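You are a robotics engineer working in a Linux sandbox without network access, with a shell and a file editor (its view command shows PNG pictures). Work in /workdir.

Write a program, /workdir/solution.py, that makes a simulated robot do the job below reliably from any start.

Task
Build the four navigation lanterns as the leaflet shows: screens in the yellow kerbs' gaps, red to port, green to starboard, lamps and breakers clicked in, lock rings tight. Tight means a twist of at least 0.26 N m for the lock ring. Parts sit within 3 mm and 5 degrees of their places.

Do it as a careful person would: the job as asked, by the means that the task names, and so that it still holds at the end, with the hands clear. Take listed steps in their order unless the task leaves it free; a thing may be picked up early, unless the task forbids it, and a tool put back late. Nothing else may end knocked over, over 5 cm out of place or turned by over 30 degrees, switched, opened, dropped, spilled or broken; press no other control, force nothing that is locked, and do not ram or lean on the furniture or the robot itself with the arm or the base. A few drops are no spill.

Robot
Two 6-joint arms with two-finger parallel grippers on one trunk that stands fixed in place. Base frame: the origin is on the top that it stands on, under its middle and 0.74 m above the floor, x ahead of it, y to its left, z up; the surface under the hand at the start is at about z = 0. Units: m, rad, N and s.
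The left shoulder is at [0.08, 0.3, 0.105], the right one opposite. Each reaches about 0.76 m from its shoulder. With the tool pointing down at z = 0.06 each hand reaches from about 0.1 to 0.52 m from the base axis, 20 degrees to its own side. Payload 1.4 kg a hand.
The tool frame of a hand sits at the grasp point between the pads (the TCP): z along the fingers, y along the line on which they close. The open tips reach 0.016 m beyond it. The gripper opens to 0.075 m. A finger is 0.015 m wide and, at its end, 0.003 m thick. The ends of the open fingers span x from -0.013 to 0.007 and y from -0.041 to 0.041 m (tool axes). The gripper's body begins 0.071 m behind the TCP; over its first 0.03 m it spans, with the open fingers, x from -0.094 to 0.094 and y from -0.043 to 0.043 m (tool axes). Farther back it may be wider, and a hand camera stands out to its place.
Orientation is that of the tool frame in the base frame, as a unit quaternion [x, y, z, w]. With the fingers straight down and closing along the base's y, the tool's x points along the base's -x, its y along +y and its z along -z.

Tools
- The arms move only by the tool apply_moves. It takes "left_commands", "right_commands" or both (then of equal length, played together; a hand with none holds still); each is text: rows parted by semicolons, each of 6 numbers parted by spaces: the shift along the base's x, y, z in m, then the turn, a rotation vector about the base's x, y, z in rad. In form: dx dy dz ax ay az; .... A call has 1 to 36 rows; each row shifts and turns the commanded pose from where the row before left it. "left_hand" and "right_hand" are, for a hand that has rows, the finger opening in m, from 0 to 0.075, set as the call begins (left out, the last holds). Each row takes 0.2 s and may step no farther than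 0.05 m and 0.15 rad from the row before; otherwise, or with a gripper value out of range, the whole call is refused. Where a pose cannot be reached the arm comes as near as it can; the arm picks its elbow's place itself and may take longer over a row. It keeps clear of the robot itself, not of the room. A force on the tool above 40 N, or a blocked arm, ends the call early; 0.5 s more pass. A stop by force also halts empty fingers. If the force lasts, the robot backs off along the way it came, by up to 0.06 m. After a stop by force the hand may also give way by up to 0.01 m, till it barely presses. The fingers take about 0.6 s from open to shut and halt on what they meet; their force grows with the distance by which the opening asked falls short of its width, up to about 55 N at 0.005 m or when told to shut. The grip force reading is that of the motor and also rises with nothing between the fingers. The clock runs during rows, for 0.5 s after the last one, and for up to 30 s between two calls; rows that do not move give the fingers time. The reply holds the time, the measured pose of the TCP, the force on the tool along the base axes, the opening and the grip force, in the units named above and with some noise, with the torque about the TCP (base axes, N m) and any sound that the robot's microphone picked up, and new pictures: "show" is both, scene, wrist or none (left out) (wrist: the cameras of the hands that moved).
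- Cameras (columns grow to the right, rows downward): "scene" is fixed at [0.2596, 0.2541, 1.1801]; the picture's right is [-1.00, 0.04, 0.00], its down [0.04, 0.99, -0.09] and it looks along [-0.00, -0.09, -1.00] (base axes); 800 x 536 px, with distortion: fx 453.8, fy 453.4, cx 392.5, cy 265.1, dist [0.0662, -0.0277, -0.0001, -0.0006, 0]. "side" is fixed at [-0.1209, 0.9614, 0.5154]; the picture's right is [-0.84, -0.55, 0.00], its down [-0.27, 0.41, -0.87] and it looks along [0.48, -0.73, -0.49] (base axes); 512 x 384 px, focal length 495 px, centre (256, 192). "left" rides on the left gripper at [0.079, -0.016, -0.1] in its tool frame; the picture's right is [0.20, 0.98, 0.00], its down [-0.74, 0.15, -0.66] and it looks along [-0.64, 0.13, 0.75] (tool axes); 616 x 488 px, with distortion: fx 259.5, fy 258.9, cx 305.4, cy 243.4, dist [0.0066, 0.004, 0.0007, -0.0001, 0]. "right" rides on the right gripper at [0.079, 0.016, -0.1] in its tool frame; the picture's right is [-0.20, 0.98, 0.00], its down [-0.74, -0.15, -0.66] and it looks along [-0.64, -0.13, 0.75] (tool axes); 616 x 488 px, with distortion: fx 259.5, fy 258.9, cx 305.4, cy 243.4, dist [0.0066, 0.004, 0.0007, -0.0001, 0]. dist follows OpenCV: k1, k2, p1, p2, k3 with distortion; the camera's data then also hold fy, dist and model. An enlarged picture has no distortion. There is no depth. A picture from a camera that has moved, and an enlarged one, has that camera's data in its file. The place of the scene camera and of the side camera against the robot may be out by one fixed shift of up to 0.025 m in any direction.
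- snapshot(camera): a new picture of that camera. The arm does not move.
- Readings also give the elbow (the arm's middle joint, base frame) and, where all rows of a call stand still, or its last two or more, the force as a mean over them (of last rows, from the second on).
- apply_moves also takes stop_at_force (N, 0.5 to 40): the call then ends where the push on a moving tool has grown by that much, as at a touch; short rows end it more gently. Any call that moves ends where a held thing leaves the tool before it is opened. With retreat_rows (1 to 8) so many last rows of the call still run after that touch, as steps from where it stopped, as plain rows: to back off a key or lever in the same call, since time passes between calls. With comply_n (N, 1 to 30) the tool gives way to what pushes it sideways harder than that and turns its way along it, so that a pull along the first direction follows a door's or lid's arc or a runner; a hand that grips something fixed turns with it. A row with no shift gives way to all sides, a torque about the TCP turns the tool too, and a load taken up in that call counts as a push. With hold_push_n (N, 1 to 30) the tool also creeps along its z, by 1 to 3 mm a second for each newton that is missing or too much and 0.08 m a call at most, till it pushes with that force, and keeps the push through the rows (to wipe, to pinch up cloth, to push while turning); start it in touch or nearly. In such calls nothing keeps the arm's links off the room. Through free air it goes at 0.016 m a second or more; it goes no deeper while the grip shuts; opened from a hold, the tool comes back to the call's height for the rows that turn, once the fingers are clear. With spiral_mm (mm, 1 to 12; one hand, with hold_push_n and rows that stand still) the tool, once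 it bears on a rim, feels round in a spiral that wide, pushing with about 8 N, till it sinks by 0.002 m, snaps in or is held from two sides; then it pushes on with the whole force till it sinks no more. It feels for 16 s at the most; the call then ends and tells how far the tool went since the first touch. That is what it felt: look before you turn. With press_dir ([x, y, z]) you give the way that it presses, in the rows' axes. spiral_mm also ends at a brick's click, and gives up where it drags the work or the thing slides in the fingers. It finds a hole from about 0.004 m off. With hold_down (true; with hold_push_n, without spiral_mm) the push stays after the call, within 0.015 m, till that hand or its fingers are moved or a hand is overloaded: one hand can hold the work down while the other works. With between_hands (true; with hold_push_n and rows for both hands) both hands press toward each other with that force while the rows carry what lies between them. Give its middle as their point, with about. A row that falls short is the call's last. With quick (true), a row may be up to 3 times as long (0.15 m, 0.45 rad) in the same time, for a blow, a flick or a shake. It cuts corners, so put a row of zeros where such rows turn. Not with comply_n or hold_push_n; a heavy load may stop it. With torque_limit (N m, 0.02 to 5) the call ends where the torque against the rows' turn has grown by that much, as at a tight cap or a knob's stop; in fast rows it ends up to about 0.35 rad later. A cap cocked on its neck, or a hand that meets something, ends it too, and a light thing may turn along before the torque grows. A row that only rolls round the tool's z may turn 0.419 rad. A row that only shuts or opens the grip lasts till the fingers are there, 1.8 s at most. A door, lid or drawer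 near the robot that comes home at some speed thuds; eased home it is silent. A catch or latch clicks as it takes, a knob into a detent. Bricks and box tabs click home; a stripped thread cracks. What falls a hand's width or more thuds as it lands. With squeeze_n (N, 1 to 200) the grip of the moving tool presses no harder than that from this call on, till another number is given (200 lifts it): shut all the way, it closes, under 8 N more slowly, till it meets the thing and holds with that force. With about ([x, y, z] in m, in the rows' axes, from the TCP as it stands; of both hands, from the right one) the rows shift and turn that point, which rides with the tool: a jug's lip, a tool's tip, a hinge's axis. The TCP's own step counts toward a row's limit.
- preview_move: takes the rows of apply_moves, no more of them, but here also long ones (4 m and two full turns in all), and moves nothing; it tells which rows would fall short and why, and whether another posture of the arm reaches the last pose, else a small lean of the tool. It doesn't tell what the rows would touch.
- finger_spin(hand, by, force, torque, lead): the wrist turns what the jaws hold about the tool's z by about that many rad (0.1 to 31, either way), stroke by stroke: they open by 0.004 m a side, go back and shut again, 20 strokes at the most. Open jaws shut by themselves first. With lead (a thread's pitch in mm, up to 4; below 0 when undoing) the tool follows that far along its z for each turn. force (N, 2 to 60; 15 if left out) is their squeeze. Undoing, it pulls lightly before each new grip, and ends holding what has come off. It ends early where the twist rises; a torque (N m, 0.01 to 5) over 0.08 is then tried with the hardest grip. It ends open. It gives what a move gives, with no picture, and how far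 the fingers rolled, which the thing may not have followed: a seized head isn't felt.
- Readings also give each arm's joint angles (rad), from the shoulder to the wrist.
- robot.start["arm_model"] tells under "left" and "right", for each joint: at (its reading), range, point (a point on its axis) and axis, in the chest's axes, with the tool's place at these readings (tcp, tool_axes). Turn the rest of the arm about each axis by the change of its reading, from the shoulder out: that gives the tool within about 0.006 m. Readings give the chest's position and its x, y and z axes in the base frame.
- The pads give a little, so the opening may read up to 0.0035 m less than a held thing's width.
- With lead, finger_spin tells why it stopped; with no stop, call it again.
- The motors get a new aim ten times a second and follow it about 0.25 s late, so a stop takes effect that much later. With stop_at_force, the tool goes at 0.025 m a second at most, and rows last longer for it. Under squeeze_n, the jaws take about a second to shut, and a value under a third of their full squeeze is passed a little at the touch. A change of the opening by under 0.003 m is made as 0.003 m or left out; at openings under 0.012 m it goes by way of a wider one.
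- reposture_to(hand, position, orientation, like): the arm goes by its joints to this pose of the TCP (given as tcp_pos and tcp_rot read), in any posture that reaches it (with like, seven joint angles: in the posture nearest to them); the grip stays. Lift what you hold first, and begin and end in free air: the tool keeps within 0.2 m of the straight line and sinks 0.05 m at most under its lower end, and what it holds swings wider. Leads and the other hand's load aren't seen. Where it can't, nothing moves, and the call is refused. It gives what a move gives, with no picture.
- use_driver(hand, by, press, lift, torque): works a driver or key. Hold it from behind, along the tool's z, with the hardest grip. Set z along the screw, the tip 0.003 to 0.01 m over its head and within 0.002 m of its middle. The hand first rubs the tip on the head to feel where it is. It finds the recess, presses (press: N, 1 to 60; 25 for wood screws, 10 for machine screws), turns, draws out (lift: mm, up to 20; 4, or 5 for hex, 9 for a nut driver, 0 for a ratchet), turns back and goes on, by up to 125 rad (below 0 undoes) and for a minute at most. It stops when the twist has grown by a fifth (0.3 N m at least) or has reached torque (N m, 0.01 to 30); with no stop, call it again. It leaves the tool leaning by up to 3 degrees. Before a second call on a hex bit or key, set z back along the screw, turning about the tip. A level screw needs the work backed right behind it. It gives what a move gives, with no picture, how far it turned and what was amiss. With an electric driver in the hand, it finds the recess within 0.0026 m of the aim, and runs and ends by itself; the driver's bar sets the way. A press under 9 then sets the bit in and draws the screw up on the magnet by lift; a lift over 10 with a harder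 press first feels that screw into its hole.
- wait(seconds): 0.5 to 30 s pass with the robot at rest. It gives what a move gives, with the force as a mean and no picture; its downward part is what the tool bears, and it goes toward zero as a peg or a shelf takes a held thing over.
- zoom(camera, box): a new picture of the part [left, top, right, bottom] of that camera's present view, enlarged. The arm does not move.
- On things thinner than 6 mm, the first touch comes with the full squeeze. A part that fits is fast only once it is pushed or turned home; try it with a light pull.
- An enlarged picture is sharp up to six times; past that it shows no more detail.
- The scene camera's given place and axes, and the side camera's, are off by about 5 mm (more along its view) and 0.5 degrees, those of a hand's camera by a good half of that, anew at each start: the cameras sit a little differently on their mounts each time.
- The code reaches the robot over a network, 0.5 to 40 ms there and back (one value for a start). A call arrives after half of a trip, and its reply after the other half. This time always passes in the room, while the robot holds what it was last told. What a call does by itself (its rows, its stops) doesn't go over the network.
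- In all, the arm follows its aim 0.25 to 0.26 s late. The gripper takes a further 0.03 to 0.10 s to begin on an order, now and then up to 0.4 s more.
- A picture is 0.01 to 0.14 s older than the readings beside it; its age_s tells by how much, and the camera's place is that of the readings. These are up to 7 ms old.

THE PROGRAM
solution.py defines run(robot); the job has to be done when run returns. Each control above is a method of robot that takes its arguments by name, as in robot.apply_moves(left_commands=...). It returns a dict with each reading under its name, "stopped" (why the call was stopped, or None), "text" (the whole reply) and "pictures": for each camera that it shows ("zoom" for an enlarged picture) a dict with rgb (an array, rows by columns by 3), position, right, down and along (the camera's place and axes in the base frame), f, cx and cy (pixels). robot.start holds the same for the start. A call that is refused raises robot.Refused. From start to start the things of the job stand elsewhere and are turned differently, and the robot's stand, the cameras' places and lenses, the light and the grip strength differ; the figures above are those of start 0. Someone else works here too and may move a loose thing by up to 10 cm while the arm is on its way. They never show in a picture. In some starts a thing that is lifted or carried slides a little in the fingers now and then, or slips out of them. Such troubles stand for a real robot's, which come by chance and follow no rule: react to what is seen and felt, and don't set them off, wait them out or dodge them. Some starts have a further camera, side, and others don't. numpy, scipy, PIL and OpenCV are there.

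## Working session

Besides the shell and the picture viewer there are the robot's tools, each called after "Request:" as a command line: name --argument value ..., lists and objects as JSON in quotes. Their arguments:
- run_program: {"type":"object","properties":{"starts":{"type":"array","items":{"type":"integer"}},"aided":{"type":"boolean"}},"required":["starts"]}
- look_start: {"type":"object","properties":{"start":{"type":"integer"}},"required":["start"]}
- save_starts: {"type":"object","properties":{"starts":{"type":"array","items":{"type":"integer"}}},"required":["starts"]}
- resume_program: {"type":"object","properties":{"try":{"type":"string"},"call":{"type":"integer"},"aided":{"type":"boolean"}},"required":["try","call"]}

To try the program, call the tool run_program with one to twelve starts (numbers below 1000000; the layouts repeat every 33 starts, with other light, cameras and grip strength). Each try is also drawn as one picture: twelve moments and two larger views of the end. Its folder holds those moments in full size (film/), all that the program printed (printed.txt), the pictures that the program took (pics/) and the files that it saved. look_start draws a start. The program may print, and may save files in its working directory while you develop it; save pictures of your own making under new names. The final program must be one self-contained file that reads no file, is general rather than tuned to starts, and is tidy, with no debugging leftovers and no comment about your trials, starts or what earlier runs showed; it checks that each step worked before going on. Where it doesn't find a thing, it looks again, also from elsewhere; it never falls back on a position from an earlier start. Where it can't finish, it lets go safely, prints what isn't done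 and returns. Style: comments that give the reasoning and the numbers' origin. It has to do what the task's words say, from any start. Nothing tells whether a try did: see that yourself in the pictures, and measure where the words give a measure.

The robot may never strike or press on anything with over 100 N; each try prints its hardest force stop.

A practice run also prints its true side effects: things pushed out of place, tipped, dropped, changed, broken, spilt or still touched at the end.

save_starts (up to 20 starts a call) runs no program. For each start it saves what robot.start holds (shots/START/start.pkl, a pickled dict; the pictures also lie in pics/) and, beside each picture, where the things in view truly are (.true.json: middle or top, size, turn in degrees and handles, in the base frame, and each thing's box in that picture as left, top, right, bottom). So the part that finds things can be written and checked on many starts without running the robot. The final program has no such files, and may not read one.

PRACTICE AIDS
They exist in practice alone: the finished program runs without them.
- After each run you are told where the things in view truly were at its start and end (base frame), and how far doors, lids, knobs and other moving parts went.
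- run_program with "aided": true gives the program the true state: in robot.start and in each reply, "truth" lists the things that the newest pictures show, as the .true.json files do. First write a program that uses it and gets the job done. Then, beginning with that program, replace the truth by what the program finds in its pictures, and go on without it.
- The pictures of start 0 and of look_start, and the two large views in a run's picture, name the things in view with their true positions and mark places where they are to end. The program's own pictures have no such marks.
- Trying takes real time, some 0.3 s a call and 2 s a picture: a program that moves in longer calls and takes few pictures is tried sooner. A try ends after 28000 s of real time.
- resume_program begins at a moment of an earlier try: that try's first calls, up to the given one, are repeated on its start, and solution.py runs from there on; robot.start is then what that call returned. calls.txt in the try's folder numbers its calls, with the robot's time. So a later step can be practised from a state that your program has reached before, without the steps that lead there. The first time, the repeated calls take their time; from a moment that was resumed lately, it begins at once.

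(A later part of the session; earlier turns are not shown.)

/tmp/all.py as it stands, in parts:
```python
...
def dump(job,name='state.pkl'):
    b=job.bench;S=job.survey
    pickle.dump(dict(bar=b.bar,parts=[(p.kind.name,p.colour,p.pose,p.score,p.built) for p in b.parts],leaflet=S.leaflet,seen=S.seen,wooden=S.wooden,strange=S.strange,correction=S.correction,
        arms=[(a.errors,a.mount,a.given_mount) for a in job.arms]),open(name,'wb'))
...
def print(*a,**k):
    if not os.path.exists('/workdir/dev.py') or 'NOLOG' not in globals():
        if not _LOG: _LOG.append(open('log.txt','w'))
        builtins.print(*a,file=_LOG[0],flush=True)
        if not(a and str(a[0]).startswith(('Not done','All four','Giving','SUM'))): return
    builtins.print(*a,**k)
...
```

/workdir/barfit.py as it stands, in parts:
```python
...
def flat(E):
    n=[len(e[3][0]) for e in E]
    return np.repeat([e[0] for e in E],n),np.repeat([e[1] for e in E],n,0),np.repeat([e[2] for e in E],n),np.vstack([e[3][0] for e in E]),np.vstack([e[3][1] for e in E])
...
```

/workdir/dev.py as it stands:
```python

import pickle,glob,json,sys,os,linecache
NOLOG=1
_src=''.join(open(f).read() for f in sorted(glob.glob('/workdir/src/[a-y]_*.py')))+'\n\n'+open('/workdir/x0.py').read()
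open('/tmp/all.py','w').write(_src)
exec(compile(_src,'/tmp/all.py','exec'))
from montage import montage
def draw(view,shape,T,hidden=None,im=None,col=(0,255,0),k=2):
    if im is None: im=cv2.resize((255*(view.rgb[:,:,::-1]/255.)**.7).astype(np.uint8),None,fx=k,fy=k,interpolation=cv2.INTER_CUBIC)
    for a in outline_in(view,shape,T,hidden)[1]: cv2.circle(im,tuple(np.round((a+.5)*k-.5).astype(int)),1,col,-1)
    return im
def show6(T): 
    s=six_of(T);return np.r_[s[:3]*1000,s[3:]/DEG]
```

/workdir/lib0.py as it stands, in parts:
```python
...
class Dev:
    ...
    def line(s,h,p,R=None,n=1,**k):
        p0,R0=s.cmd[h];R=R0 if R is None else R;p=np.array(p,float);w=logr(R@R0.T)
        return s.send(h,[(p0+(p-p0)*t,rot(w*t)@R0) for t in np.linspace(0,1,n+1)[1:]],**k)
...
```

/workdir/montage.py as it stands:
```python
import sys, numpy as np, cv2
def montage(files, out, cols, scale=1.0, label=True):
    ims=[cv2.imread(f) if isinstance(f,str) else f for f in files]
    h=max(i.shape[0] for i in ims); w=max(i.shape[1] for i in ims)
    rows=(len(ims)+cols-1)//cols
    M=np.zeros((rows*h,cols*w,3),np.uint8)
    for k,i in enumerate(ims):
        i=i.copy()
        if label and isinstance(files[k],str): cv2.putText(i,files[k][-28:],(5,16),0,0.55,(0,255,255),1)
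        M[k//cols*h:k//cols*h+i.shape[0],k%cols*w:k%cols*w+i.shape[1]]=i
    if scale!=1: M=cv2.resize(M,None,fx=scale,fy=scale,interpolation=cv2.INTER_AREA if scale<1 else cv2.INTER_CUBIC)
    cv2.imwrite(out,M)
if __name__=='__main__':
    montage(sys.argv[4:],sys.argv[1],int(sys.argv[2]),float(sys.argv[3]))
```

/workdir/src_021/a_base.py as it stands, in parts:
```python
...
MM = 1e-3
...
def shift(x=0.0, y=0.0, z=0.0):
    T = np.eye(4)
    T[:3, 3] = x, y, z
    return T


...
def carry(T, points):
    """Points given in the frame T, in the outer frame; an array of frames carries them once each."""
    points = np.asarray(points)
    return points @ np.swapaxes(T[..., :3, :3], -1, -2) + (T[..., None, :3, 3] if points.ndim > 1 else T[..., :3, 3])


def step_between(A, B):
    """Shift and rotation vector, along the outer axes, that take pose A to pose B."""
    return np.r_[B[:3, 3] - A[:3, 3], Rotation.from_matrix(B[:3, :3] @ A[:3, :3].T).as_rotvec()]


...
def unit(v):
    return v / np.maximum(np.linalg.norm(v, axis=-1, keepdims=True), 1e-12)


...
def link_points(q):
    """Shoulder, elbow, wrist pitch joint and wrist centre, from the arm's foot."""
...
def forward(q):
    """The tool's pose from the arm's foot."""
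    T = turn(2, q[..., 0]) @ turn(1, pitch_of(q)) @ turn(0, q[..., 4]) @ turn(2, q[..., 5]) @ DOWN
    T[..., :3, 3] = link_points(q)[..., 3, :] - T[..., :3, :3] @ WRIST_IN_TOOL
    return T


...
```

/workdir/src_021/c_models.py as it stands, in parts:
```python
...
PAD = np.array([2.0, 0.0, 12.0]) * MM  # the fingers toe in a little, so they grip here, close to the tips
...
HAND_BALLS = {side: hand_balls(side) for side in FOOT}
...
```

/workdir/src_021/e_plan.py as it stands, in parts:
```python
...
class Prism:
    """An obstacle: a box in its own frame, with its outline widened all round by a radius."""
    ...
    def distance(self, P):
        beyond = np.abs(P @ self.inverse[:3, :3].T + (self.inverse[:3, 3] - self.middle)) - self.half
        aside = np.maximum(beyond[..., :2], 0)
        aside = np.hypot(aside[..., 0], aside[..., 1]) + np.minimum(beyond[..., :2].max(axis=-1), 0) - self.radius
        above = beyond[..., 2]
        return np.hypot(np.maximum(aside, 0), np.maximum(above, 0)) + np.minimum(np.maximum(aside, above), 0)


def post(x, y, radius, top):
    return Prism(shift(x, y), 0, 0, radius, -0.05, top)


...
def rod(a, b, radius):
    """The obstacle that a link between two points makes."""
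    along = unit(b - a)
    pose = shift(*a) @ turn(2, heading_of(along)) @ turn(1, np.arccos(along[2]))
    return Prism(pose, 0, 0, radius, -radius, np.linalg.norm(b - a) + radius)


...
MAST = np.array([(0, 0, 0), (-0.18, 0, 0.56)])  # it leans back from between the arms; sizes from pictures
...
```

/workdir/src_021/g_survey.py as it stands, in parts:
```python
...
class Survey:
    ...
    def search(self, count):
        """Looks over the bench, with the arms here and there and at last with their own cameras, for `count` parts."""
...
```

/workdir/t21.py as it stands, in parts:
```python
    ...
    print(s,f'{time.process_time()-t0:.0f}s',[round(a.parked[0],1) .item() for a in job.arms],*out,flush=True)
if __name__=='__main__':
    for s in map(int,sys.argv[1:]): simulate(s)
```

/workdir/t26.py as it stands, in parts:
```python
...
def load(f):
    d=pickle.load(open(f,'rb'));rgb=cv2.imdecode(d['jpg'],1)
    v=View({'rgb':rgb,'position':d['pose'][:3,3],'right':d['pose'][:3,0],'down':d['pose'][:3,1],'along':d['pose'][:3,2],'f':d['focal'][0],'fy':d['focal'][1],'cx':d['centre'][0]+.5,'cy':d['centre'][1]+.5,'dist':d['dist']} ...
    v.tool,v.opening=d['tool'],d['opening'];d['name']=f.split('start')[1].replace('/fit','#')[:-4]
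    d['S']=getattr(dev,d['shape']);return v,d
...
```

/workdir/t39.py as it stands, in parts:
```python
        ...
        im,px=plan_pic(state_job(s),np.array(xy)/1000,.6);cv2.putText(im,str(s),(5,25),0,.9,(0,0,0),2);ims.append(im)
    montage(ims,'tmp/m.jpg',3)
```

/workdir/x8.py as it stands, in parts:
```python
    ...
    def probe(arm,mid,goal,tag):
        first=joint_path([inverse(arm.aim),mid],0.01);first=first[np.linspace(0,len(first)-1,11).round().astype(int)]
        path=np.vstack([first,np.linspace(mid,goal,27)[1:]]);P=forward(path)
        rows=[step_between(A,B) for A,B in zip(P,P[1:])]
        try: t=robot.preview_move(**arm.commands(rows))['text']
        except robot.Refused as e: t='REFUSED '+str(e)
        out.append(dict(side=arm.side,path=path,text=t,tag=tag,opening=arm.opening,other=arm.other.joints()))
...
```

```bash
cd /workdir && cat > t43.py <<'E'
from dev import *
import re,collections
D=[dict(d,run=s) for s in range(4) for d in pickle.load(open(f'runs/022_start{s}/probe.pkl','rb'))]
if __name__=='__main__':
    C=collections.Counter(re.sub(r'[\d.]+','#',d['text'])[:260] for d in D)
    for k,n in C.most_common(200)[:8]: print(n,repr(k))
    for d in D[:400]:
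        if 'body' in d['text']: print(d['text']);break
    W=collections.Counter(w for d in D for w in set(re.findall(r'rows? [\d ,to-]+: ([^;()]*)',d['text'])));print(W)
E
python t43.py
```

```text
2491 'every row is in reach'
87 "left hand would fall short: row #, #, #, #, #, #, #, #, # (row #: the arm would meet the robot's body; short by # m and # rad; no clear posture reaches the last pose from here)"
83 "left hand would fall short: row #, #, #, #, #, #, #, #, #, # (row #: the arm would meet the robot's body; short by # m and # rad; no clear posture reaches the last pose from here)"
82 "left hand would fall short: row #, #, #, #, # (row #: the arm would meet the robot's body; short by # m and # rad; no clear posture reaches the last pose from here)"
80 "left hand would fall short: row #, #, #, #, #, #, #, #, #, #, #, # (row #: the arm would meet the robot's body; short by # m and # rad; no clear posture reaches the last pose from here)"
77 "left hand would fall short: row #, #, #, #, #, #, #, #, #, #, #, #, #, #, # (row #: the arm would meet the robot's body; short by # m and # rad; no clear posture reaches the last pose from here)"
76 "left hand would fall short: row #, #, #, #, #, # (row #: the arm would meet the robot's body; short by # m and # rad; no clear posture reaches the last pose from here)"
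71 "left hand would fall short: row #, #, #, #, #, #, #, #, #, #, #, #, # (row #: the arm would meet the robot's body; short by # m and # rad; no clear posture reaches the last pose from here)"
left hand would fall short: row 27, 28, 29, 30, 31, 32, 33, 34, 35, 36 (row 27: the arm would meet the robot's body; short by 0.004 m and 0.035 rad; no clear posture reaches the last pose from here)
Counter({"the arm would meet the robot's body": 2863, 'the arm would meet the other arm': 406})
```

```bash
cd /workdir && cat > t44.py <<'E'
from t43 import *
def parse(d):
    m=re.search(r'\(row (\d+): ([^;]*); short by ([\d.]+) m and ([\d.]+) rad',d['text'])
    if not m: return None
    k=int(m[1]);a,b=d['path'][k-1],d['path'][k];s=step_between(forward(a),forward(b))
    return k,m[2],float(m[3])/np.linalg.norm(s[:3]),float(m[4])/max(np.linalg.norm(s[3:]),1e-6),np.linalg.norm(s[:3])
def data(tag,opening=None):
    B=[];F=[];O=[];S=[]
    for d in D:
        if d['tag']!=tag or opening not in(None,d['opening']) or 'REF' in d['text']: continue
        p=parse(d)
        if p is None: F.append(d['path'][-1]);F.append(d['path'][-8])
        elif p[0]>11: B.append((d['path'][p[0]-1]+d['path'][p[0]])/2);O.append(d['other']);S.append(p[4])
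    return np.array(B),np.array(F),np.array(O),np.array(S)
def seg_d(P,a,b):
    u=b-a;t=np.clip(((P-a)*u).sum(-1,keepdims=True)/(u*u).sum(-1,keepdims=True),0,1);return np.linalg.norm(P-a-t*u,axis=-1)
if __name__=='__main__':
    print([np.round(parse(d)[2:],2) for d in D[:60] if parse(d)][:12])
    for tag in('own','mast','other'):
        for o in(.075,.02): B,F,O,S=data(tag,o);print(tag,o,len(B),len(F),np.median(S) if len(S) else 0)
    import matplotlib;matplotlib.use('Agg');import matplotlib.pyplot as plt
    fig,ax=plt.subplots(2,3,figsize=(18,11))
    for i,o in enumerate((.075,.02)):
        B,F,_,_=data('own',o)
        for Q,c in((F,'g'),(B,'r')):
            T=forward(Q);w=link_points(Q)[:,3];p=T[:,:3,3];g=carry(T,[-.044,0,-.08])
            for k,P in enumerate((p,g,w)): ax[i,k].plot(np.hypot(P[:,0],P[:,1]),P[:,2],c+'.',ms=3);ax[i,k].set_aspect(1);ax[i,k].grid(True)
    plt.tight_layout();plt.savefig('tmp/m.png',dpi=65)
E
python t44.py
```

```text
[array([0.5, 0.4, 0.0]), array([1.0, 0.0, 0.0]), array([1.3, 0.0, 0.0]), array([1.3, 0.0, 0.0]), array([0.8, 0.9, 0.0]), array([1.6, 0.0, 0.0]), array([1.1, 0.0, 0.0]), array([    1.3, 35000.0,     0.0]), array([0.8, 0.0, 0.0]), array([1.0, 0.0, 0.0]), array([1.1, 0.0, 0.0]), array([0.8, 0.0, 0.0])]
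own 0.075 873 910 0.004723336056267374
own 0.02 737 1156 0.004718650027170582
mast 0.075 359 992 0.007942925904455042
mast 0.02 350 1092 0.00834182891897883
other 0.075 544 832 0.020903135016830318
other 0.02 0 0 0Traceback (most recent call last):
  File "/workdir/t44.py", line 21, in <module>
    import matplotlib;matplotlib.use('Agg');import matplotlib.pyplot as plt
    ^^^^^^^^^^^^^^^^^
ModuleNotFoundError: No module named 'matplotlib'
```

```bash
cd /workdir && cat > t45.py <<'E'
from t44 import *
def scatter(items,lo,hi,n=420,title=''):
    im=np.full((n,n,3),255,np.uint8);k=n/(np.array(hi)-lo).max();px=lambda p:(int((p[0]-lo[0])*k),int(n-(p[1]-lo[1])*k))
    for g in np.arange(-.5,.5,.05):
        c=(200,200,200) if abs(g)>1e-6 else (0,0,0)
        cv2.line(im,px((g,-1)),px((g,1)),c);cv2.line(im,px((-1,g)),px((1,g)),c)
    for P,c in items:
        for p in P: cv2.circle(im,px(p),1,c,-1)
    cv2.putText(im,title,(5,15),0,.5,(0,0,0));return im
if __name__=='__main__':
    ims=[]
    for o in(.075,.02):
        B,F,_,_=data('own',o);rows=[[],[],[],[]]
        for Q,c in((F,(0,180,0)),(B,(0,0,255))):
            T=forward(Q);w=link_points(Q)[:,3];p=T[:,:3,3];g=carry(T,[-.044,0,-.08])
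            for k,P in enumerate((p,g,w)): rows[k].append((np.c_[np.hypot(P[:,0],P[:,1]),P[:,2]],c))
            rows[3].append((Q[:,1:3]/10-[0,.1],c))
        ims+=[scatter(r,(0,0) if k<3 else(-.1,0),(.35,.35) if k<3 else (.25,.35),380,t) for k,(r,t) in enumerate(zip(rows,('tcp','body','wrist','q1 q2')))]
    montage(ims,'tmp/m.jpg',4)
E
python t45.py
```

```text
(no output)
```

View /workdir/tmp/m.jpg

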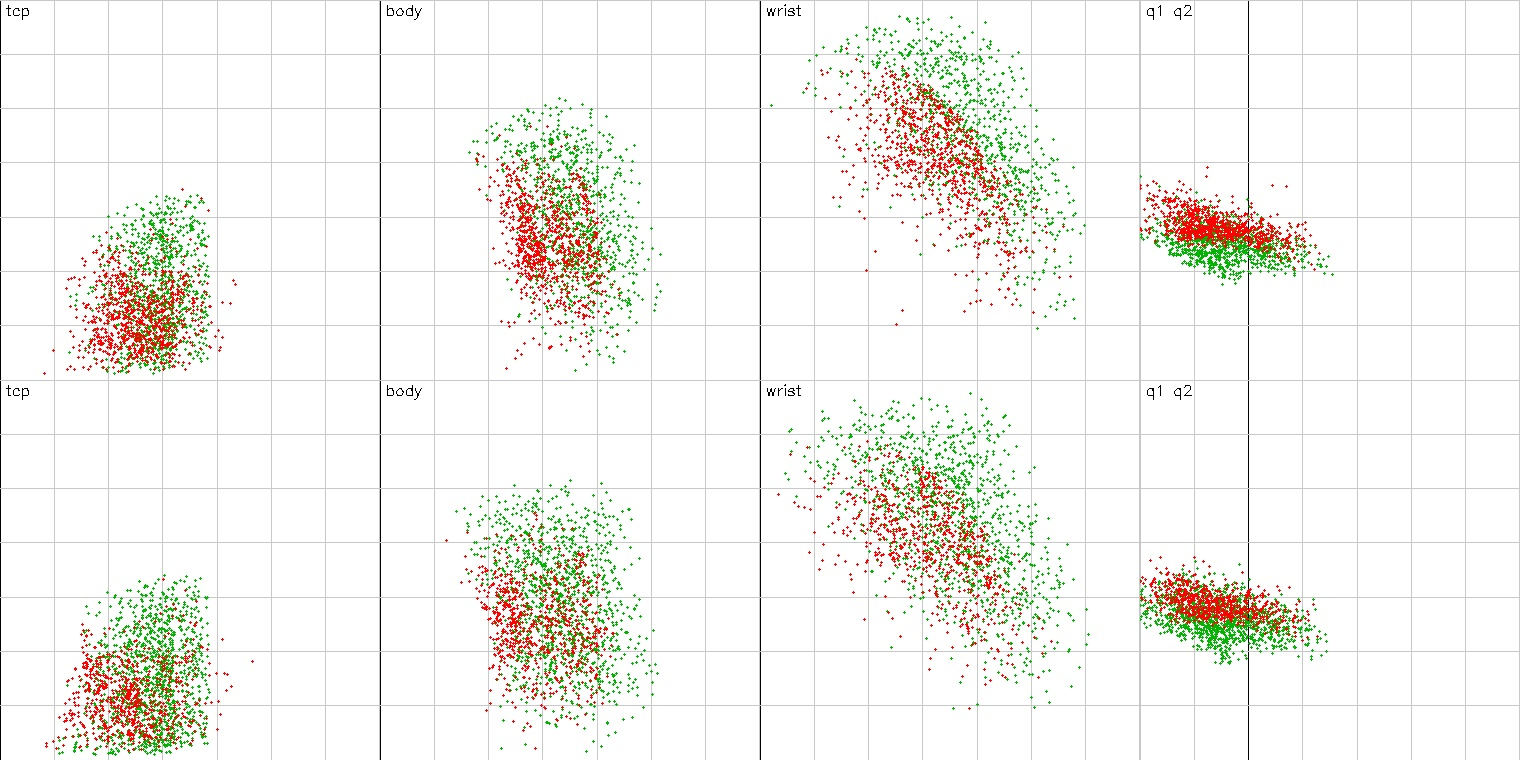

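```bash
cd /workdir && cat > t46.py <<'E'
from t44 import *
HB=HAND_BALLS['left']
def hand_pts(Q,op):
    T=forward(Q);return carry(T,HB[:,:3])+T[:,None,:3,1]*HB[:,4:]*np.reshape(op,(-1,1,1))
def parts(Q,op):
    P=hand_pts(Q,op);J=link_points(Q);r=HB[:,3]-0.03*np.linalg.norm(HB[:,:3]-PAD,axis=1)
    z=np.zeros(3)
    return dict(post=post(0,0,.04,.14).distance(P)-r,plate=Prism(np.eye(4),.036,.1,0,-.05,.02).distance(P)-r,upper=seg_d(P,J[:,None,0],J[:,None,1])-.033-r,
      mfoot=post(-.06,-.3,.055,.08).distance(P)-r,mast=rod(*(MAST+[-.06,-.3,0]),.025).distance(P)-r)
if __name__=='__main__':
  for tag in('own','mast'):
    for o in(.075,.02):
        B,F,_,_=data(tag,o);G=parts(B,o);names=list(G);A=np.stack([G[k][:,:-4] for k in names],1);flat=A.reshape(len(B),-1);i=flat.argmin(1);g=flat.min(1)/MM
        print(tag,o,'gap pct',np.percentile(g,[2,10,30,50,70,90,98]))
        for k,nm in enumerate(names):
            sel=i//A.shape[2]==k
            if sel.sum()<5: continue
            print('  ',nm,sel.sum(),np.percentile(g[sel],[5,25,50,75,95]),[(tuple((HB[b,:3]/MM).round().astype(int).tolist()),int(n),round(float(np.median(g[sel&(i%A.shape[2]==b)])))) for b,n in collections.Counter(i[sel]%A.shape[2]).most_common(5)])
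        G=parts(F,o);print('   free',np.percentile(np.min([G[k][:,:-4].min(1) for k in names],0)/MM,[0,1,5,10]))
E
python t46.py
```

```text
own 0.075 gap pct [-3.2  8.4 12.7 17.0 30.9 68.9 89.8]
   post 101 [-1.8  7.0 13.3 35.1 69.6] [((7, -3, 16), 20, 17), ((-44, 0, -166), 19, 18), ((7, 3, 16), 9, 11), ((-3, -3, 16), 6, 5), ((7, 25, -57), 5, 11)]
   plate 324 [-0.6 12.3 23.7 42.2 76.0] [((7, 3, 16), 53, 23), ((7, 0, 16), 51, 21), ((7, -3, 16), 43, 24), ((7, 0, 16), 31, 37), ((-3, 3, 16), 23, 24)]
   upper 440 [10.1 12.4 14.7 30.9 87.0] [((7, -25, -57), 36, 16), ((7, 25, -57), 30, 14), ((2, -35, -70), 27, 79), ((2, 35, -70), 25, 24), ((7, 22, -45), 22, 12)]
   free [-21.5   7.7  15.2  21.0]
own 0.02 gap pct [-6.6  4.3 10.7 16.5 36.1 74.4 93.9]
   post 125 [-9.6  3.9  9.6 37.5 78.1] [((7, -3, 16), 25, 12), ((-44, 0, -166), 24, 9), ((2, 35, -70), 20, 10), ((2, -35, -70), 17, 42), ((7, 3, 16), 14, 9)]
   plate 236 [ 0.2 10.4 21.9 37.4 76.6] [((7, 3, 16), 47, 24), ((7, -3, 16), 41, 37), ((-3, 3, 16), 24, 20), ((7, 0, 16), 12, 18), ((7, 0, 16), 12, 16)]
   upper 373 [ 5.8 10.7 15.2 51.4 89.4] [((2, -35, -70), 80, 48), ((2, 35, -70), 76, 12), ((7, -12, -22), 17, 23), ((-86, -35, -70), 15, 12), ((2, -12, -70), 15, 94)]
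   free [-7.3  5.8 14.7 20.8]
mast 0.075 gap pct [-18.1 -11.4  -0.7  11.2  19.3  42.1  73.8]
   post 12 [ 6.2 10.9 13.2 37.3 85.4] [((2, 12, -70), 2, 85), ((2, -12, -70), 1, 85), ((7, -18, -35), 1, 14), ((-94, 25, -57), 1, 8), ((-33, 25, -57), 1, 11)]
   plate 19 [ 6.8 15.7 28.0 34.9 48.2] [((7, 3, 16), 3, 33), ((7, 0, 16), 3, 33), ((7, -3, 16), 3, 25), ((7, 12, -22), 2, 43), ((-86, 35, -70), 1, 9)]
   upper 17 [12.1 14.8 17.7 34.2 58.3] [((7, 22, -45), 2, 25), ((-33, -12, -22), 1, 12), ((7, 0, -10), 1, 49), ((7, 12, -22), 1, 66), ((7, -25, -57), 1, 18)]
   mfoot 182 [-16.7  -8.5  -2.2  14.5  56.7] [((7, -3, 16), 15, -6), ((7, 0, 16), 13, 2), ((-94, -25, -57), 13, 2), ((7, 3, 16), 10, -8), ((-44, 0, -166), 9, -6)]
   mast 129 [-7.1  9.7 17.1 20.5 47.6] [((-44, 0, -166), 26, 2), ((-94, -25, -57), 15, 18), ((-94, 0, -57), 7, 17), ((7, 0, 16), 6, 39), ((-94, 25, -57), 6, 16)]
   free [-43.6  -4.2  11.4  24.0]
mast 0.02 gap pct [-18.5 -11.0   0.0  11.9  18.9  40.1  74.5]
   post 7 [-8.2  9.3 13.5 35.8 76.0] [((-86, 35, -70), 1, 10), ((7, 0, -22), 1, 49), ((2, 35, -70), 1, 22), ((-44, 0, -110), 1, 13), ((-44, 0, -166), 1, -15)]
   plate 20 [ 3.4 10.1 19.4 30.3 34.9] [((-3, -3, 16), 5, 28), ((7, 3, 16), 3, 16), ((-3, 0, 16), 2, 32), ((7, -7, -10), 1, 22), ((7, 4, 8), 1, 5)]
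   upper 13 [ 8.9 12.2 14.8 20.5 69.7] [((-86, 35, -70), 4, 12), ((2, 35, -70), 2, 19), ((7, 4, 8), 1, 16), ((7, -12, -22), 1, 55), ((2, 12, -70), 1, 91)]
   mfoot 155 [-17.7  -8.2  -1.2  14.9  52.6] [((-44, 0, -166), 21, 16), ((7, 3, 16), 14, 5), ((2, -35, -70), 9, 9), ((7, -3, 16), 9, -2), ((-86, 35, -70), 6, -2)]
   mast 155 [-11.3   7.1  14.9  21.3  56.0] [((-44, 0, -166), 56, 8), ((-86, -35, -70), 18, 15), ((7, -3, 16), 8, 16), ((-94, -25, -57), 8, 17), ((2, 35, -70), 7, 40)]
   free [-32.2  -3.6  17.6  27.6]
```

```bash
cd /workdir && sed -i 's/\[:,:-4\]/[:,:]/g' t46.py && python t46.py | cut -c1-230
```

```text
own 0.075 gap pct [-7.2 -1.0  7.4 11.0 14.0 21.6 31.9]
   post 116 [-6.3  4.1  8.4 10.9 21.0] [((81, -16, -102), 55, 8), ((-44, 0, -166), 13, 6), ((7, -3, 16), 10, 7), ((7, 3, 16), 7, 10), ((-3, -3, 16), 6, 5)]
   plate 195 [-8.9  8.4 16.1 23.9 35.2] [((7, 3, 16), 30, 13), ((-3, 0, 16), 21, 25), ((7, 0, 16), 21, 15), ((-3, 3, 16), 20, 24), ((7, -3, 16), 16, 9)]
   upper 561 [-3.6  5.9 11.1 13.9 21.2] [((81, -16, -102), 274, 6), ((7, 25, -57), 27, 14), ((7, -25, -57), 24, 14), ((7, 22, -45), 22, 12), ((-94, 25, -57), 17, 14)]
   free [-21.5  -1.2   8.6  13.0]
own 0.02 gap pct [-8.3 -2.4  4.8  8.1 11.3 18.2 28.8]
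   post 111 [-10.2   0.8   5.4   8.7  12.5] [((81, -16, -102), 35, 7), ((2, 35, -70), 14, 7), ((-44, 0, -166), 13, -7), ((7, -3, 16), 12, 3), ((7, 3, 16), 9, 4)]
   plate 144 [-3.3  5.9 13.4 21.5 32.7] [((7, 3, 16), 22, 12), ((-3, 3, 16), 18, 19), ((81, -16, -102), 12, 18), ((7, -3, 16), 11, 6), ((7, 0, 16), 10, 15)]
   upper 482 [-4.1  3.7  8.0 11.6 17.3] [((81, -16, -102), 284, 6), ((2, 35, -70), 48, 10), ((2, -35, -70), 28, 7), ((-86, -35, -70), 15, 12), ((-86, 35, -70), 12, 12)]
   free [-9.2 -1.4  8.4 13.1]
mast 0.075 gap pct [-18.4 -11.5  -2.5   7.9  15.3  21.0  32.5]
   post 10 [ 3.6  7.1 10.5 11.8 14.8] [((81, -16, -102), 2, 5), ((7, -18, -35), 1, 14), ((-94, 25, -57), 1, 8), ((-33, 25, -57), 1, 11), ((7, 22, -45), 1, 12)]
   plate 15 [ 5.5 10.0 25.2 30.9 34.8] [((7, 3, 16), 3, 33), ((7, 0, 16), 2, 27), ((7, -3, 16), 2, 17), ((-86, 35, -70), 1, 9), ((-94, 0, -57), 1, 35)]
   upper 26 [-4.2  5.3 14.0 17.4 24.9] [((81, -16, -102), 13, 3), ((7, 22, -45), 2, 25), ((-33, -12, -22), 1, 12), ((7, -25, -57), 1, 18), ((7, 18, -35), 1, 15)]
   mfoot 162 [-18.1 -10.3  -4.5   6.0  20.8] [((7, -3, 16), 15, -6), ((81, -16, -102), 12, 0), ((-94, -25, -57), 12, 1), ((7, 0, 16), 10, -11), ((7, 3, 16), 9, -8)]
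   mast 146 [-7.8  7.7 15.3 19.1 23.8] [((81, -16, -102), 31, 14), ((-44, 0, -166), 22, 0), ((-94, -25, -57), 15, 18), ((-94, 0, -57), 7, 17), ((-94, 25, -57), 6, 16)]
   free [-43.6  -4.7  10.5  18.3]
mast 0.02 gap pct [-19.4 -11.8  -2.3   7.2  14.8  22.6  35.9]
   post 7 [-8.2  9.3 10.7 13.8 19.9] [((81, -16, -102), 2, 12), ((-86, 35, -70), 1, 10), ((2, 35, -70), 1, 22), ((-44, 0, -110), 1, 13), ((-44, 0, -166), 1, -15)]
   plate 18 [ 3.2  7.8 18.0 28.2 34.2] [((-3, -3, 16), 3, 19), ((7, 3, 16), 3, 16), ((-3, 0, 16), 2, 32), ((7, -7, -10), 1, 22), ((7, 4, 8), 1, 5)]
   upper 18 [-2.4  4.9 11.2 15.6 20.1] [((81, -16, -102), 10, 7), ((-86, 35, -70), 4, 12), ((7, 4, 8), 1, 16), ((-10, 18, -35), 1, 32), ((-44, 0, -166), 1, 15)]
   mfoot 143 [-19.3  -9.8  -3.8   6.3  25.7] [((81, -16, -102), 17, -4), ((-44, 0, -166), 14, 4), ((7, 3, 16), 10, -2), ((7, -3, 16), 8, -3), ((-86, 35, -70), 6, -2)]
   mast 164 [-11.4   4.2  13.5  18.8  28.4] [((-44, 0, -166), 45, 4), ((81, -16, -102), 30, 10), ((-86, -35, -70), 18, 15), ((7, -3, 16), 8, 16), ((-94, -25, -57), 8, 17)]
   free [-32.2  -3.6  13.9  21.2]
```

```bash
cd /workdir && cat > t47.py <<'E'
from t46 import *
# groups of hand balls
Z=HB[:,2];n=len(HB);grp=np.where(Z>-.005,0,np.where(Z>-.04,1,2));grp[n-26:n-6]=3;grp[n-6]=4;grp[n-5]=5;grp[n-4:n-1]=6;grp[n-1]=7
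R0=HB[:,3]-0.03*np.linalg.norm(HB[:,:3]-PAD,axis=1)
P0=dict(g0=0,g1=0,g2=0,g3=0,g4=0,g5=0,g6=0,g7=0,cx=0,cy=0,cz=0,wz=0,phx=46,phy=110,ptop=35,pcx=0,pcy=0,r1=50,top1=150,r0=50,top0=70,ru=45,uoff=0,ut0=0,mr=50,mtop=70,mx=0,rr=38,r0x=0,r1x=-180,link=45,bz=0)
def gaps(p,Q,op,detail=False):
    p={k:v*MM for k,v in p.items()};H=HB.copy();H[-1,:3]+=[p['cx'],p['cy'],p['cz']];H[-5,2]+=p['wz'];H[-6,2]+=p['bz'];T=forward(Q)
    P=carry(T,H[:,:3])+T[:,None,:3,1]*H[:,4:]*np.reshape(op,(-1,1,1));J=link_points(Q);r=R0+np.array([p[f'g{k}'] for k in range(8)])[grp]
    u=unit(J[:,1]-J[:,0]);side=np.c_[-np.sin(Q[:,0]),np.cos(Q[:,0]),0*Q[:,0]];perp=np.cross(side,u)
    Lk=np.stack([J[:,1]+s*(J[:,2]-J[:,1]) for s in(0,.25,.5,.75,1)]+[J[:,0]+s*(J[:,1]-J[:,0]) for s in (.5,.75)],1)
    mast=rod(np.array([-.06+p['r0x'],-.3,0]),np.array([-.06+p['r1x'],-.3,.56]),p['rr'])
    G=dict(plate=Prism(shift(p['pcx'],p['pcy']),p['phx']-.01,p['phy']-.01,.01,-.05,p['ptop']).distance(P)-r,post=post(0,0,p['r1'],p['top1']).distance(P)-r,base=post(0,0,p['r0'],p['top0']).distance(P)-r,
      upper=seg_d(P,(J[:,0]+perp*p['uoff']+u*p['ut0'])[:,None],(J[:,1]+perp*p['uoff'])[:,None])-p['ru']-r,mfoot=post(-.06+p['mx'],-.3,p['mr'],p['mtop']).distance(P)-r,mast=mast.distance(P)-r,link=mast.distance(Lk)-p['link'])
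    return G if detail else np.min([g.min(1) for g in G.values()],0)
BB=[];FF=[]
for tag in('own','mast'):
    for o in(.075,.02):
        B,F,_,_=data(tag,o);BB.append(np.c_[B,np.full(len(B),o)]);FF.append(np.c_[F,np.full(len(F),o)])
BB=np.vstack(BB);FF=np.vstack(FF)
def report(p):
    G=gaps(p,BB[:,:6],BB[:,6],True);A=np.array([g.min(1) for g in G.values()]);g=A.min(0)/MM;print('all',np.percentile(g,[1,5,25,50,75,95,99]))
    for k,nm in enumerate(G):
        sel=A.argmin(0)==k
        if sel.sum()>3:
            b=grp[G[nm].argmin(1)[sel]] if nm!='link' else G[nm].argmin(1)[sel]
            print(' ',nm,sel.sum(),np.percentile(g[sel],[5,25,50,75,95]),[(int(j),int((b==j).sum()),np.percentile(g[sel][b==j],[10,50,90]).round().astype(int).tolist()) for j in np.unique(b) if (b==j).sum()>8])
    print('  free',np.percentile(gaps(p,FF[:,:6],FF[:,6])/MM,[0,.2,1,3,10]))
if __name__=='__main__':
    keys=list(P0);x0=np.array([P0[k] for k in keys],float);Fs=FF[gaps(P0,FF[:,:6],FF[:,6])<.012]
    def res(x):
        p=dict(zip(keys,x));return np.r_[gaps(p,BB[:,:6],BB[:,6])/MM,np.minimum(gaps(p,Fs[:,:6],Fs[:,6])/MM,0),(x-x0)/8]
    x=least_squares(res,x0,loss='soft_l1',f_scale=2,diff_step=None,x_scale=5,max_nfev=22,jac=lambda x:np.array([(res(x+.5*e)-res(x-.5*e)) for e in np.eye(len(x))]).T).x
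    p=dict(zip(keys,x));print({k:round(float(v),1) for k,v in p.items()});report(p);pickle.dump(p,open('tmp/selfmodel.pkl','wb'))
E
time python t47.py | cut -c1-420
```

```text
{'g0': -78.6, 'g1': -78.2, 'g2': -77.3, 'g3': -82.8, 'g4': -85.7, 'g5': -101.6, 'g6': -83.5, 'g7': -84.2, 'cx': 5.0, 'cy': -3.7, 'cz': -13.4, 'wz': -1.4, 'phx': 114.8, 'phy': 187.6, 'ptop': 136.0, 'pcx': 0.9, 'pcy': -3.8, 'r1': 50.0, 'top1': 150.0, 'r0': 50.0, 'top0': 70.0, 'ru': 129.8, 'uoff': -8.6, 'ut0': -5.0, 'mr': 132.8, 'mtop': 133.6, 'mx': -2.7, 'rr': 99.2, 'r0x': 37.1, 'r1x': -174.1, 'link': -51.0, 'bz': -4.8
all [-9.4 -6.6 -2.5  0.2  2.5  6.8 22.7]
  plate 519 [-6.2 -2.4  0.2  2.8  7.2] [(0, 266, [-5, 0, 5]), (1, 138, [-5, -1, 5]), (2, 63, [-5, 0, 6]), (3, 17, [-6, 1, 19]), (7, 31, [-8, 2, 8])]
  upper 1215 [-7.1 -2.3  0.2  2.2  5.0] [(0, 47, [-2, 0, 3]), (1, 121, [-2, 0, 3]), (2, 335, [-3, 0, 3]), (3, 81, [-5, 0, 3]), (7, 620, [-7, 0, 5])]
  mfoot 124 [-4.6 -2.2 -0.1  2.2 17.4] [(0, 37, [-3, 0, 3]), (1, 30, [-2, 1, 3]), (2, 34, [-4, 0, 8]), (7, 11, [-5, -3, 1])]
  mast 452 [-6.6 -2.9 -0.0  3.5 13.7] [(0, 79, [-4, -1, 5]), (1, 15, [-4, -3, 4]), (2, 179, [-6, 0, 8]), (3, 51, [-6, 0, 11]), (5, 43, [-7, 0, 26]), (7, 77, [-3, 1, 6])]
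  link 9 [-5.3 -1.0 -0.6  0.9 48.5] []
  free [-14.8  -7.2  -1.8   1.9   8.5]
real	3m50.750s
user	3m39.569s
sys	0m10.111s
```

```bash
cd /workdir && cat > t48.py <<'E'
from t46 import *
Z=HB[:,2];n=len(HB);grp=np.where(Z>-.005,0,np.where(Z>-.04,1,2));grp[n-26:n-6]=3;grp[n-6]=4;grp[n-5]=5;grp[n-4:n-1]=6;grp[n-1]=7
R0=HB[:,3]-0.03*np.linalg.norm(HB[:,:3]-PAD,axis=1)
P0=dict(g0=0,g1=0,g3=-3,g4=-5,g5=-20,g6=-4,g7=-5,cx=5,cy=-3,cz=-13,wz=0,phx=46,phy=110,ptop=70,pend=35,pw=40,r1=45,top1=120,ru=50,ru1=50,uoff=-8,ut0=0,uy=0,mr=56,mtop=55,rr=25,r0x=30,r1x=-176,bz=0,rf=40,uw=0)
BB=[];FF=[]
for tag in('own','mast'):
    for o in(.075,.02):
        B,F,_,_=data(tag,o);BB.append(np.c_[B,np.full(len(B),o)]);FF.append(np.c_[F,np.full(len(F),o)])
BB=np.vstack(BB);FF=np.vstack(FF)
def gaps(p,QQ,detail=False):
    Q,op=QQ[:,:6],QQ[:,6]
    p={k:v*MM for k,v in p.items()};p['g2']=0;H=HB.copy();H[-1,:3]+=[p['cx'],p['cy'],p['cz']];H[-5,2]+=p['wz'];H[-6,2]+=p['bz'];T=forward(Q)
    P=carry(T,H[:,:3])+T[:,None,:3,1]*H[:,4:]*np.reshape(op,(-1,1,1));J=link_points(Q);r=R0+np.array([p[f'g{k}'] for k in range(8)])[grp]
    u=unit(J[:,1]-J[:,0]);side=np.c_[-np.sin(Q[:,0]),np.cos(Q[:,0]),0*Q[:,0]];perp=np.cross(side,u)
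    mast=rod(np.array([-.06+p['r0x'],-.3,0]),np.array([-.06+p['r1x'],-.3,.56]),p['rr'])
    ay=np.abs(P[...,1]);s=(p['ptop']-p['pend'])/(p['phy']-p['pw']);above=np.maximum(P[...,2]-p['ptop'],(P[...,2]-p['ptop']+s*(ay-p['pw']))/np.hypot(1,s))
    be=np.stack([np.abs(P[...,0])-p['phx']+.01,ay-p['phy']+.01,above+.01],-1);plate=np.linalg.norm(np.maximum(be,0),axis=-1)+np.minimum(be.max(-1),0)-.01
    L=P-J[:,None,0];a,b,c=((L*v[:,None]).sum(-1) for v in(u,perp,side));t=np.clip(a,p['ut0'],.264)
    upper=np.sqrt((a-t)**2+(b-p['uoff'])**2+np.maximum(np.abs(c-p['uy'])-p['uw'],0)**2)-p['ru']-(p['ru1']-p['ru'])*np.clip(t/.1,0,1)
    G=dict(plate=plate-r,post=post(0,0,p['r1'],p['top1']).distance(P)-r,upper=upper-r,mfoot=post(-.06,-.3,p['mr'],p['mtop']).distance(P)-r,mast=mast.distance(P)-r)
    return G if detail else np.min([g.min(1) for g in G.values()],0)
def report(p):
    G=gaps(p,BB,True);A=np.array([g.min(1) for g in G.values()]);g=A.min(0)/MM;print('all',np.percentile(g,[1,5,25,50,75,95,99]))
    for k,nm in enumerate(G):
        sel=A.argmin(0)==k
        if sel.sum()>3:
            b=grp[G[nm].argmin(1)[sel]]
            print(' ',nm,sel.sum(),np.percentile(g[sel],[5,25,50,75,95]),[(int(j),int((b==j).sum()),np.percentile(g[sel][b==j],[10,50,90]).round().astype(int).tolist()) for j in np.unique(b) if (b==j).sum()>8])
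    print('  free',np.percentile(gaps(p,FF)/MM,[0,.2,1,3,10]))
if __name__=='__main__':
    keys=list(P0);x0=np.array([P0[k] for k in keys],float);Fs=FF[gaps(P0,FF)<.004];Bs=BB[::2]
    def res(x):
        p=dict(zip(keys,x));return np.r_[gaps(p,Bs)/MM,np.minimum(gaps(p,Fs)/MM,0),(x-x0)/8]
    x=least_squares(res,x0,loss='soft_l1',f_scale=2,x_scale=5,max_nfev=14,jac=lambda x:(np.array([res(x+.5*e) for e in np.eye(len(x))])-res(x)).T*2).x
    p=dict(zip(keys,x));print({k:round(float(v),1) for k,v in p.items()});report(p);pickle.dump(p,open('tmp/selfmodel.pkl','wb'))
E
time python t48.py | cut -c1-520
```

```text
{'g0': -1.7, 'g1': -0.7, 'g3': -5.5, 'g4': 0.8, 'g5': -23.0, 'g6': -9.7, 'g7': -7.8, 'cx': 8.5, 'cy': -5.2, 'cz': -7.3, 'wz': -12.3, 'phx': 34.5, 'phy': 107.4, 'ptop': 62.5, 'pend': 62.6, 'pw': 33.7, 'r1': 33.7, 'top1': 120.0, 'ru': 67.3, 'ru1': 53.7, 'uoff': -20.0, 'ut0': 3.7, 'uy': -2.1, 'mr': 52.7, 'mtop': 54.8, 'rr': 28.2, 'r0x': 29.7, 'r1x': -184.3, 'bz': 21.2, 'rf': 40.0, 'uw': -5.5}
all [-11.2  -6.0  -2.1   0.2   2.6   8.1  24.8]
  plate 494 [-7.9 -2.6  0.6  4.0  9.7] [(0, 273, [-6, 1, 7]), (1, 108, [-5, 0, 7]), (2, 69, [-3, 2, 8]), (3, 9, [-2, 4, 15]), (7, 31, [-8, 1, 9])]
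  upper 1230 [-4.2 -1.6  0.2  2.0  5.0] [(0, 24, [0, 2, 3]), (1, 146, [-2, 0, 2]), (2, 350, [-3, 0, 3]), (3, 85, [-4, 0, 3]), (4, 20, [-6, -3, 1]), (7, 602, [-3, 0, 4])]
  mfoot 121 [-10.3  -2.1   0.3   2.8   9.0] [(0, 35, [-6, -1, 4]), (1, 30, [-1, 1, 3]), (2, 35, [-4, 0, 8]), (7, 14, [-23, -3, 3])]
  mast 474 [-8.0 -3.6 -0.2  3.6 20.3] [(0, 76, [-5, 0, 5]), (1, 14, [-8, -2, 5]), (2, 185, [-5, 0, 8]), (3, 53, [-7, 0, 20]), (5, 56, [-10, 3, 31]), (7, 78, [-6, -1, 4])]
  free [-17.4  -6.5  -0.3   2.9  10.9]
real	0m24.157s
user	0m22.413s
sys	0m2.640s
```

```bash
cd /workdir && cat > t49.py <<'E'
import t48
from t48 import *
P0=dict(g0=0,g1=0,g3=-3,g4=-5,g5=-20,g6=-8,g7=-5,cx=7,cy=-4,cz=-8,wz=-10,bz=0,phx=34,phy=105,ptop=62,pr=5,pcx=0,a0=-40,b0=-75,b1=35,w=45,ur=10,mx=48,my=48,mtop=55,mrad=20,rx=25,ry=25,rrad=10,r0x=30,r1x=-184,r1=33,top1=120)
def box(L,half,rad):
    be=np.abs(L)-half+rad;return np.linalg.norm(np.maximum(be,0),axis=-1)+np.minimum(be.max(-1),0)-rad
def gaps(p,QQ,detail=False):
    Q,op=QQ[:,:6],QQ[:,6]
    p={k:v*MM for k,v in p.items()};p['g2']=0;H=HB.copy();H[-1,:3]+=[p['cx'],p['cy'],p['cz']];H[-5,2]+=p['wz'];H[-6,2]+=p['bz'];T=forward(Q)
    P=carry(T,H[:,:3])+T[:,None,:3,1]*H[:,4:]*np.reshape(op,(-1,1,1));J=link_points(Q);r=R0+np.array([p[f'g{k}'] for k in range(8)])[grp]
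    u=unit(J[:,1]-J[:,0]);side=np.c_[-np.sin(Q[:,0]),np.cos(Q[:,0]),0*Q[:,0]];perp=np.cross(side,u)
    mast=rod(np.array([-.06+p['r0x'],-.3,0]),np.array([-.06+p['r1x'],-.3,.56]),.01)
    L=P-J[:,None,0];L=np.stack([(L*v[:,None]).sum(-1) for v in(u,perp,side)],-1)
    G=dict(plate=box(P-[p['pcx'],0,0],np.array([p['phx'],p['phy'],p['ptop']]),p['pr'])-r,post=post(0,0,p['r1'],p['top1']).distance(P)-r,
      upper=box(L-[.15+p['a0'],(p['b0']+p['b1'])/2,0],np.array([.15,(p['b1']-p['b0'])/2,p['w']]),p['ur'])-r,
      mfoot=box(P-[-.06,-.3,0],np.array([p['mx'],p['my'],p['mtop']]),p['mrad'])-r,mast=box(carry(mast.inverse,P),np.array([p['rx'],p['ry'],1]),p['rrad'])-r)
    return G if detail else np.min([g.min(1) for g in G.values()],0)
t48.gaps=gaps
if __name__=='__main__':
    keys=list(P0);x0=np.array([P0[k] for k in keys],float);Fs=FF[gaps(P0,FF)<.004];Bs=BB
    def res(x):
        p=dict(zip(keys,x));return np.r_[gaps(p,Bs)/MM,np.minimum(gaps(p,Fs)/MM,0),(x-x0)/10]
    x=least_squares(res,x0,loss='soft_l1',f_scale=2,x_scale=5,max_nfev=14,jac=lambda x:(np.array([res(x+.5*e) for e in np.eye(len(x))])-res(x)).T*2).x
    p=dict(zip(keys,x));print({k:round(float(v),1) for k,v in p.items()});report(p);pickle.dump(p,open('tmp/selfmodel.pkl','wb'))
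    ims=[]
    from t45 import scatter
    G=gaps(p,BB,True);A=np.array([g.min(1) for g in G.values()]);Q=BB[:,:6];T=forward(Q);P=hand_pts(Q,BB[:,6])
    for k,nm in((0,'plate'),(3,'mfoot'),(4,'mast')):
        sel=(A.argmin(0)==k);i=G[nm].argmin(1);sel&=grp[i]<3;X=P[np.arange(len(P)),i][sel]-([0,0,0] if k==0 else [-.06,-.3,0])
        ims+=[scatter([(X[:,:2],(0,0,255))],(-.15,-.15),(.15,.15),300,nm+' xy'),scatter([(X[:,[1 if k==0 else 0,2]],(0,0,255))],(-.15,0),(.15,.3),300,nm+' z')]
    montage(ims,'tmp/m.jpg',6)
E
time python t49.py | cut -c1-520
```

```text
{'g0': -2.1, 'g1': -0.5, 'g3': -6.3, 'g4': -8.7, 'g5': -21.5, 'g6': -6.7, 'g7': -7.8, 'cx': 5.5, 'cy': -3.5, 'cz': -12.7, 'wz': -3.0, 'bz': -9.9, 'phx': 36.3, 'phy': 106.3, 'ptop': 61.9, 'pr': -129.5, 'pcx': 0.1, 'a0': -60.8, 'b0': -74.7, 'b1': 44.8, 'w': 55.2, 'ur': 58.0, 'mx': 50.0, 'my': 53.3, 'mtop': 75.9, 'mrad': 42.9, 'rx': 128.0, 'ry': 18.9, 'rrad': -77.7, 'r0x': -76.4, 'r1x': -296.8, 'r1': 33.0, 'top1': 120.0}
all [-13.1  -7.6  -2.7   0.2   2.7   6.7  18.5]
  plate 516 [-7.9 -3.0  0.0  3.1  7.2] [(0, 251, [-6, 0, 6]), (1, 146, [-5, 0, 5]), (2, 72, [-4, 0, 6]), (3, 11, [-2, 1, 5]), (7, 31, [-8, 1, 10])]
  upper 1204 [-7.1 -2.3  0.2  2.3  4.9] [(0, 27, [0, 1, 4]), (1, 145, [-2, 0, 3]), (2, 335, [-3, 0, 3]), (3, 71, [-4, 0, 4]), (7, 614, [-7, 1, 5])]
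  mfoot 113 [-11.0  -3.2  -0.3   2.3   8.4] [(0, 38, [-11, -1, 3]), (1, 20, [-3, 2, 4]), (2, 39, [-4, 0, 5]), (7, 13, [-21, -1, 6])]
  mast 486 [-8.3 -3.1  0.1  3.4 13.4] [(0, 79, [-3, 0, 4]), (1, 24, [-5, -3, 3]), (2, 163, [-6, 0, 7]), (3, 54, [-7, -1, 9]), (5, 82, [-11, 1, 22]), (7, 75, [-4, 1, 7])]
  free [-18.9  -8.0  -2.3   1.9   8.7]
real	1m27.108s
user	1m18.958s
sys	0m9.390s
```

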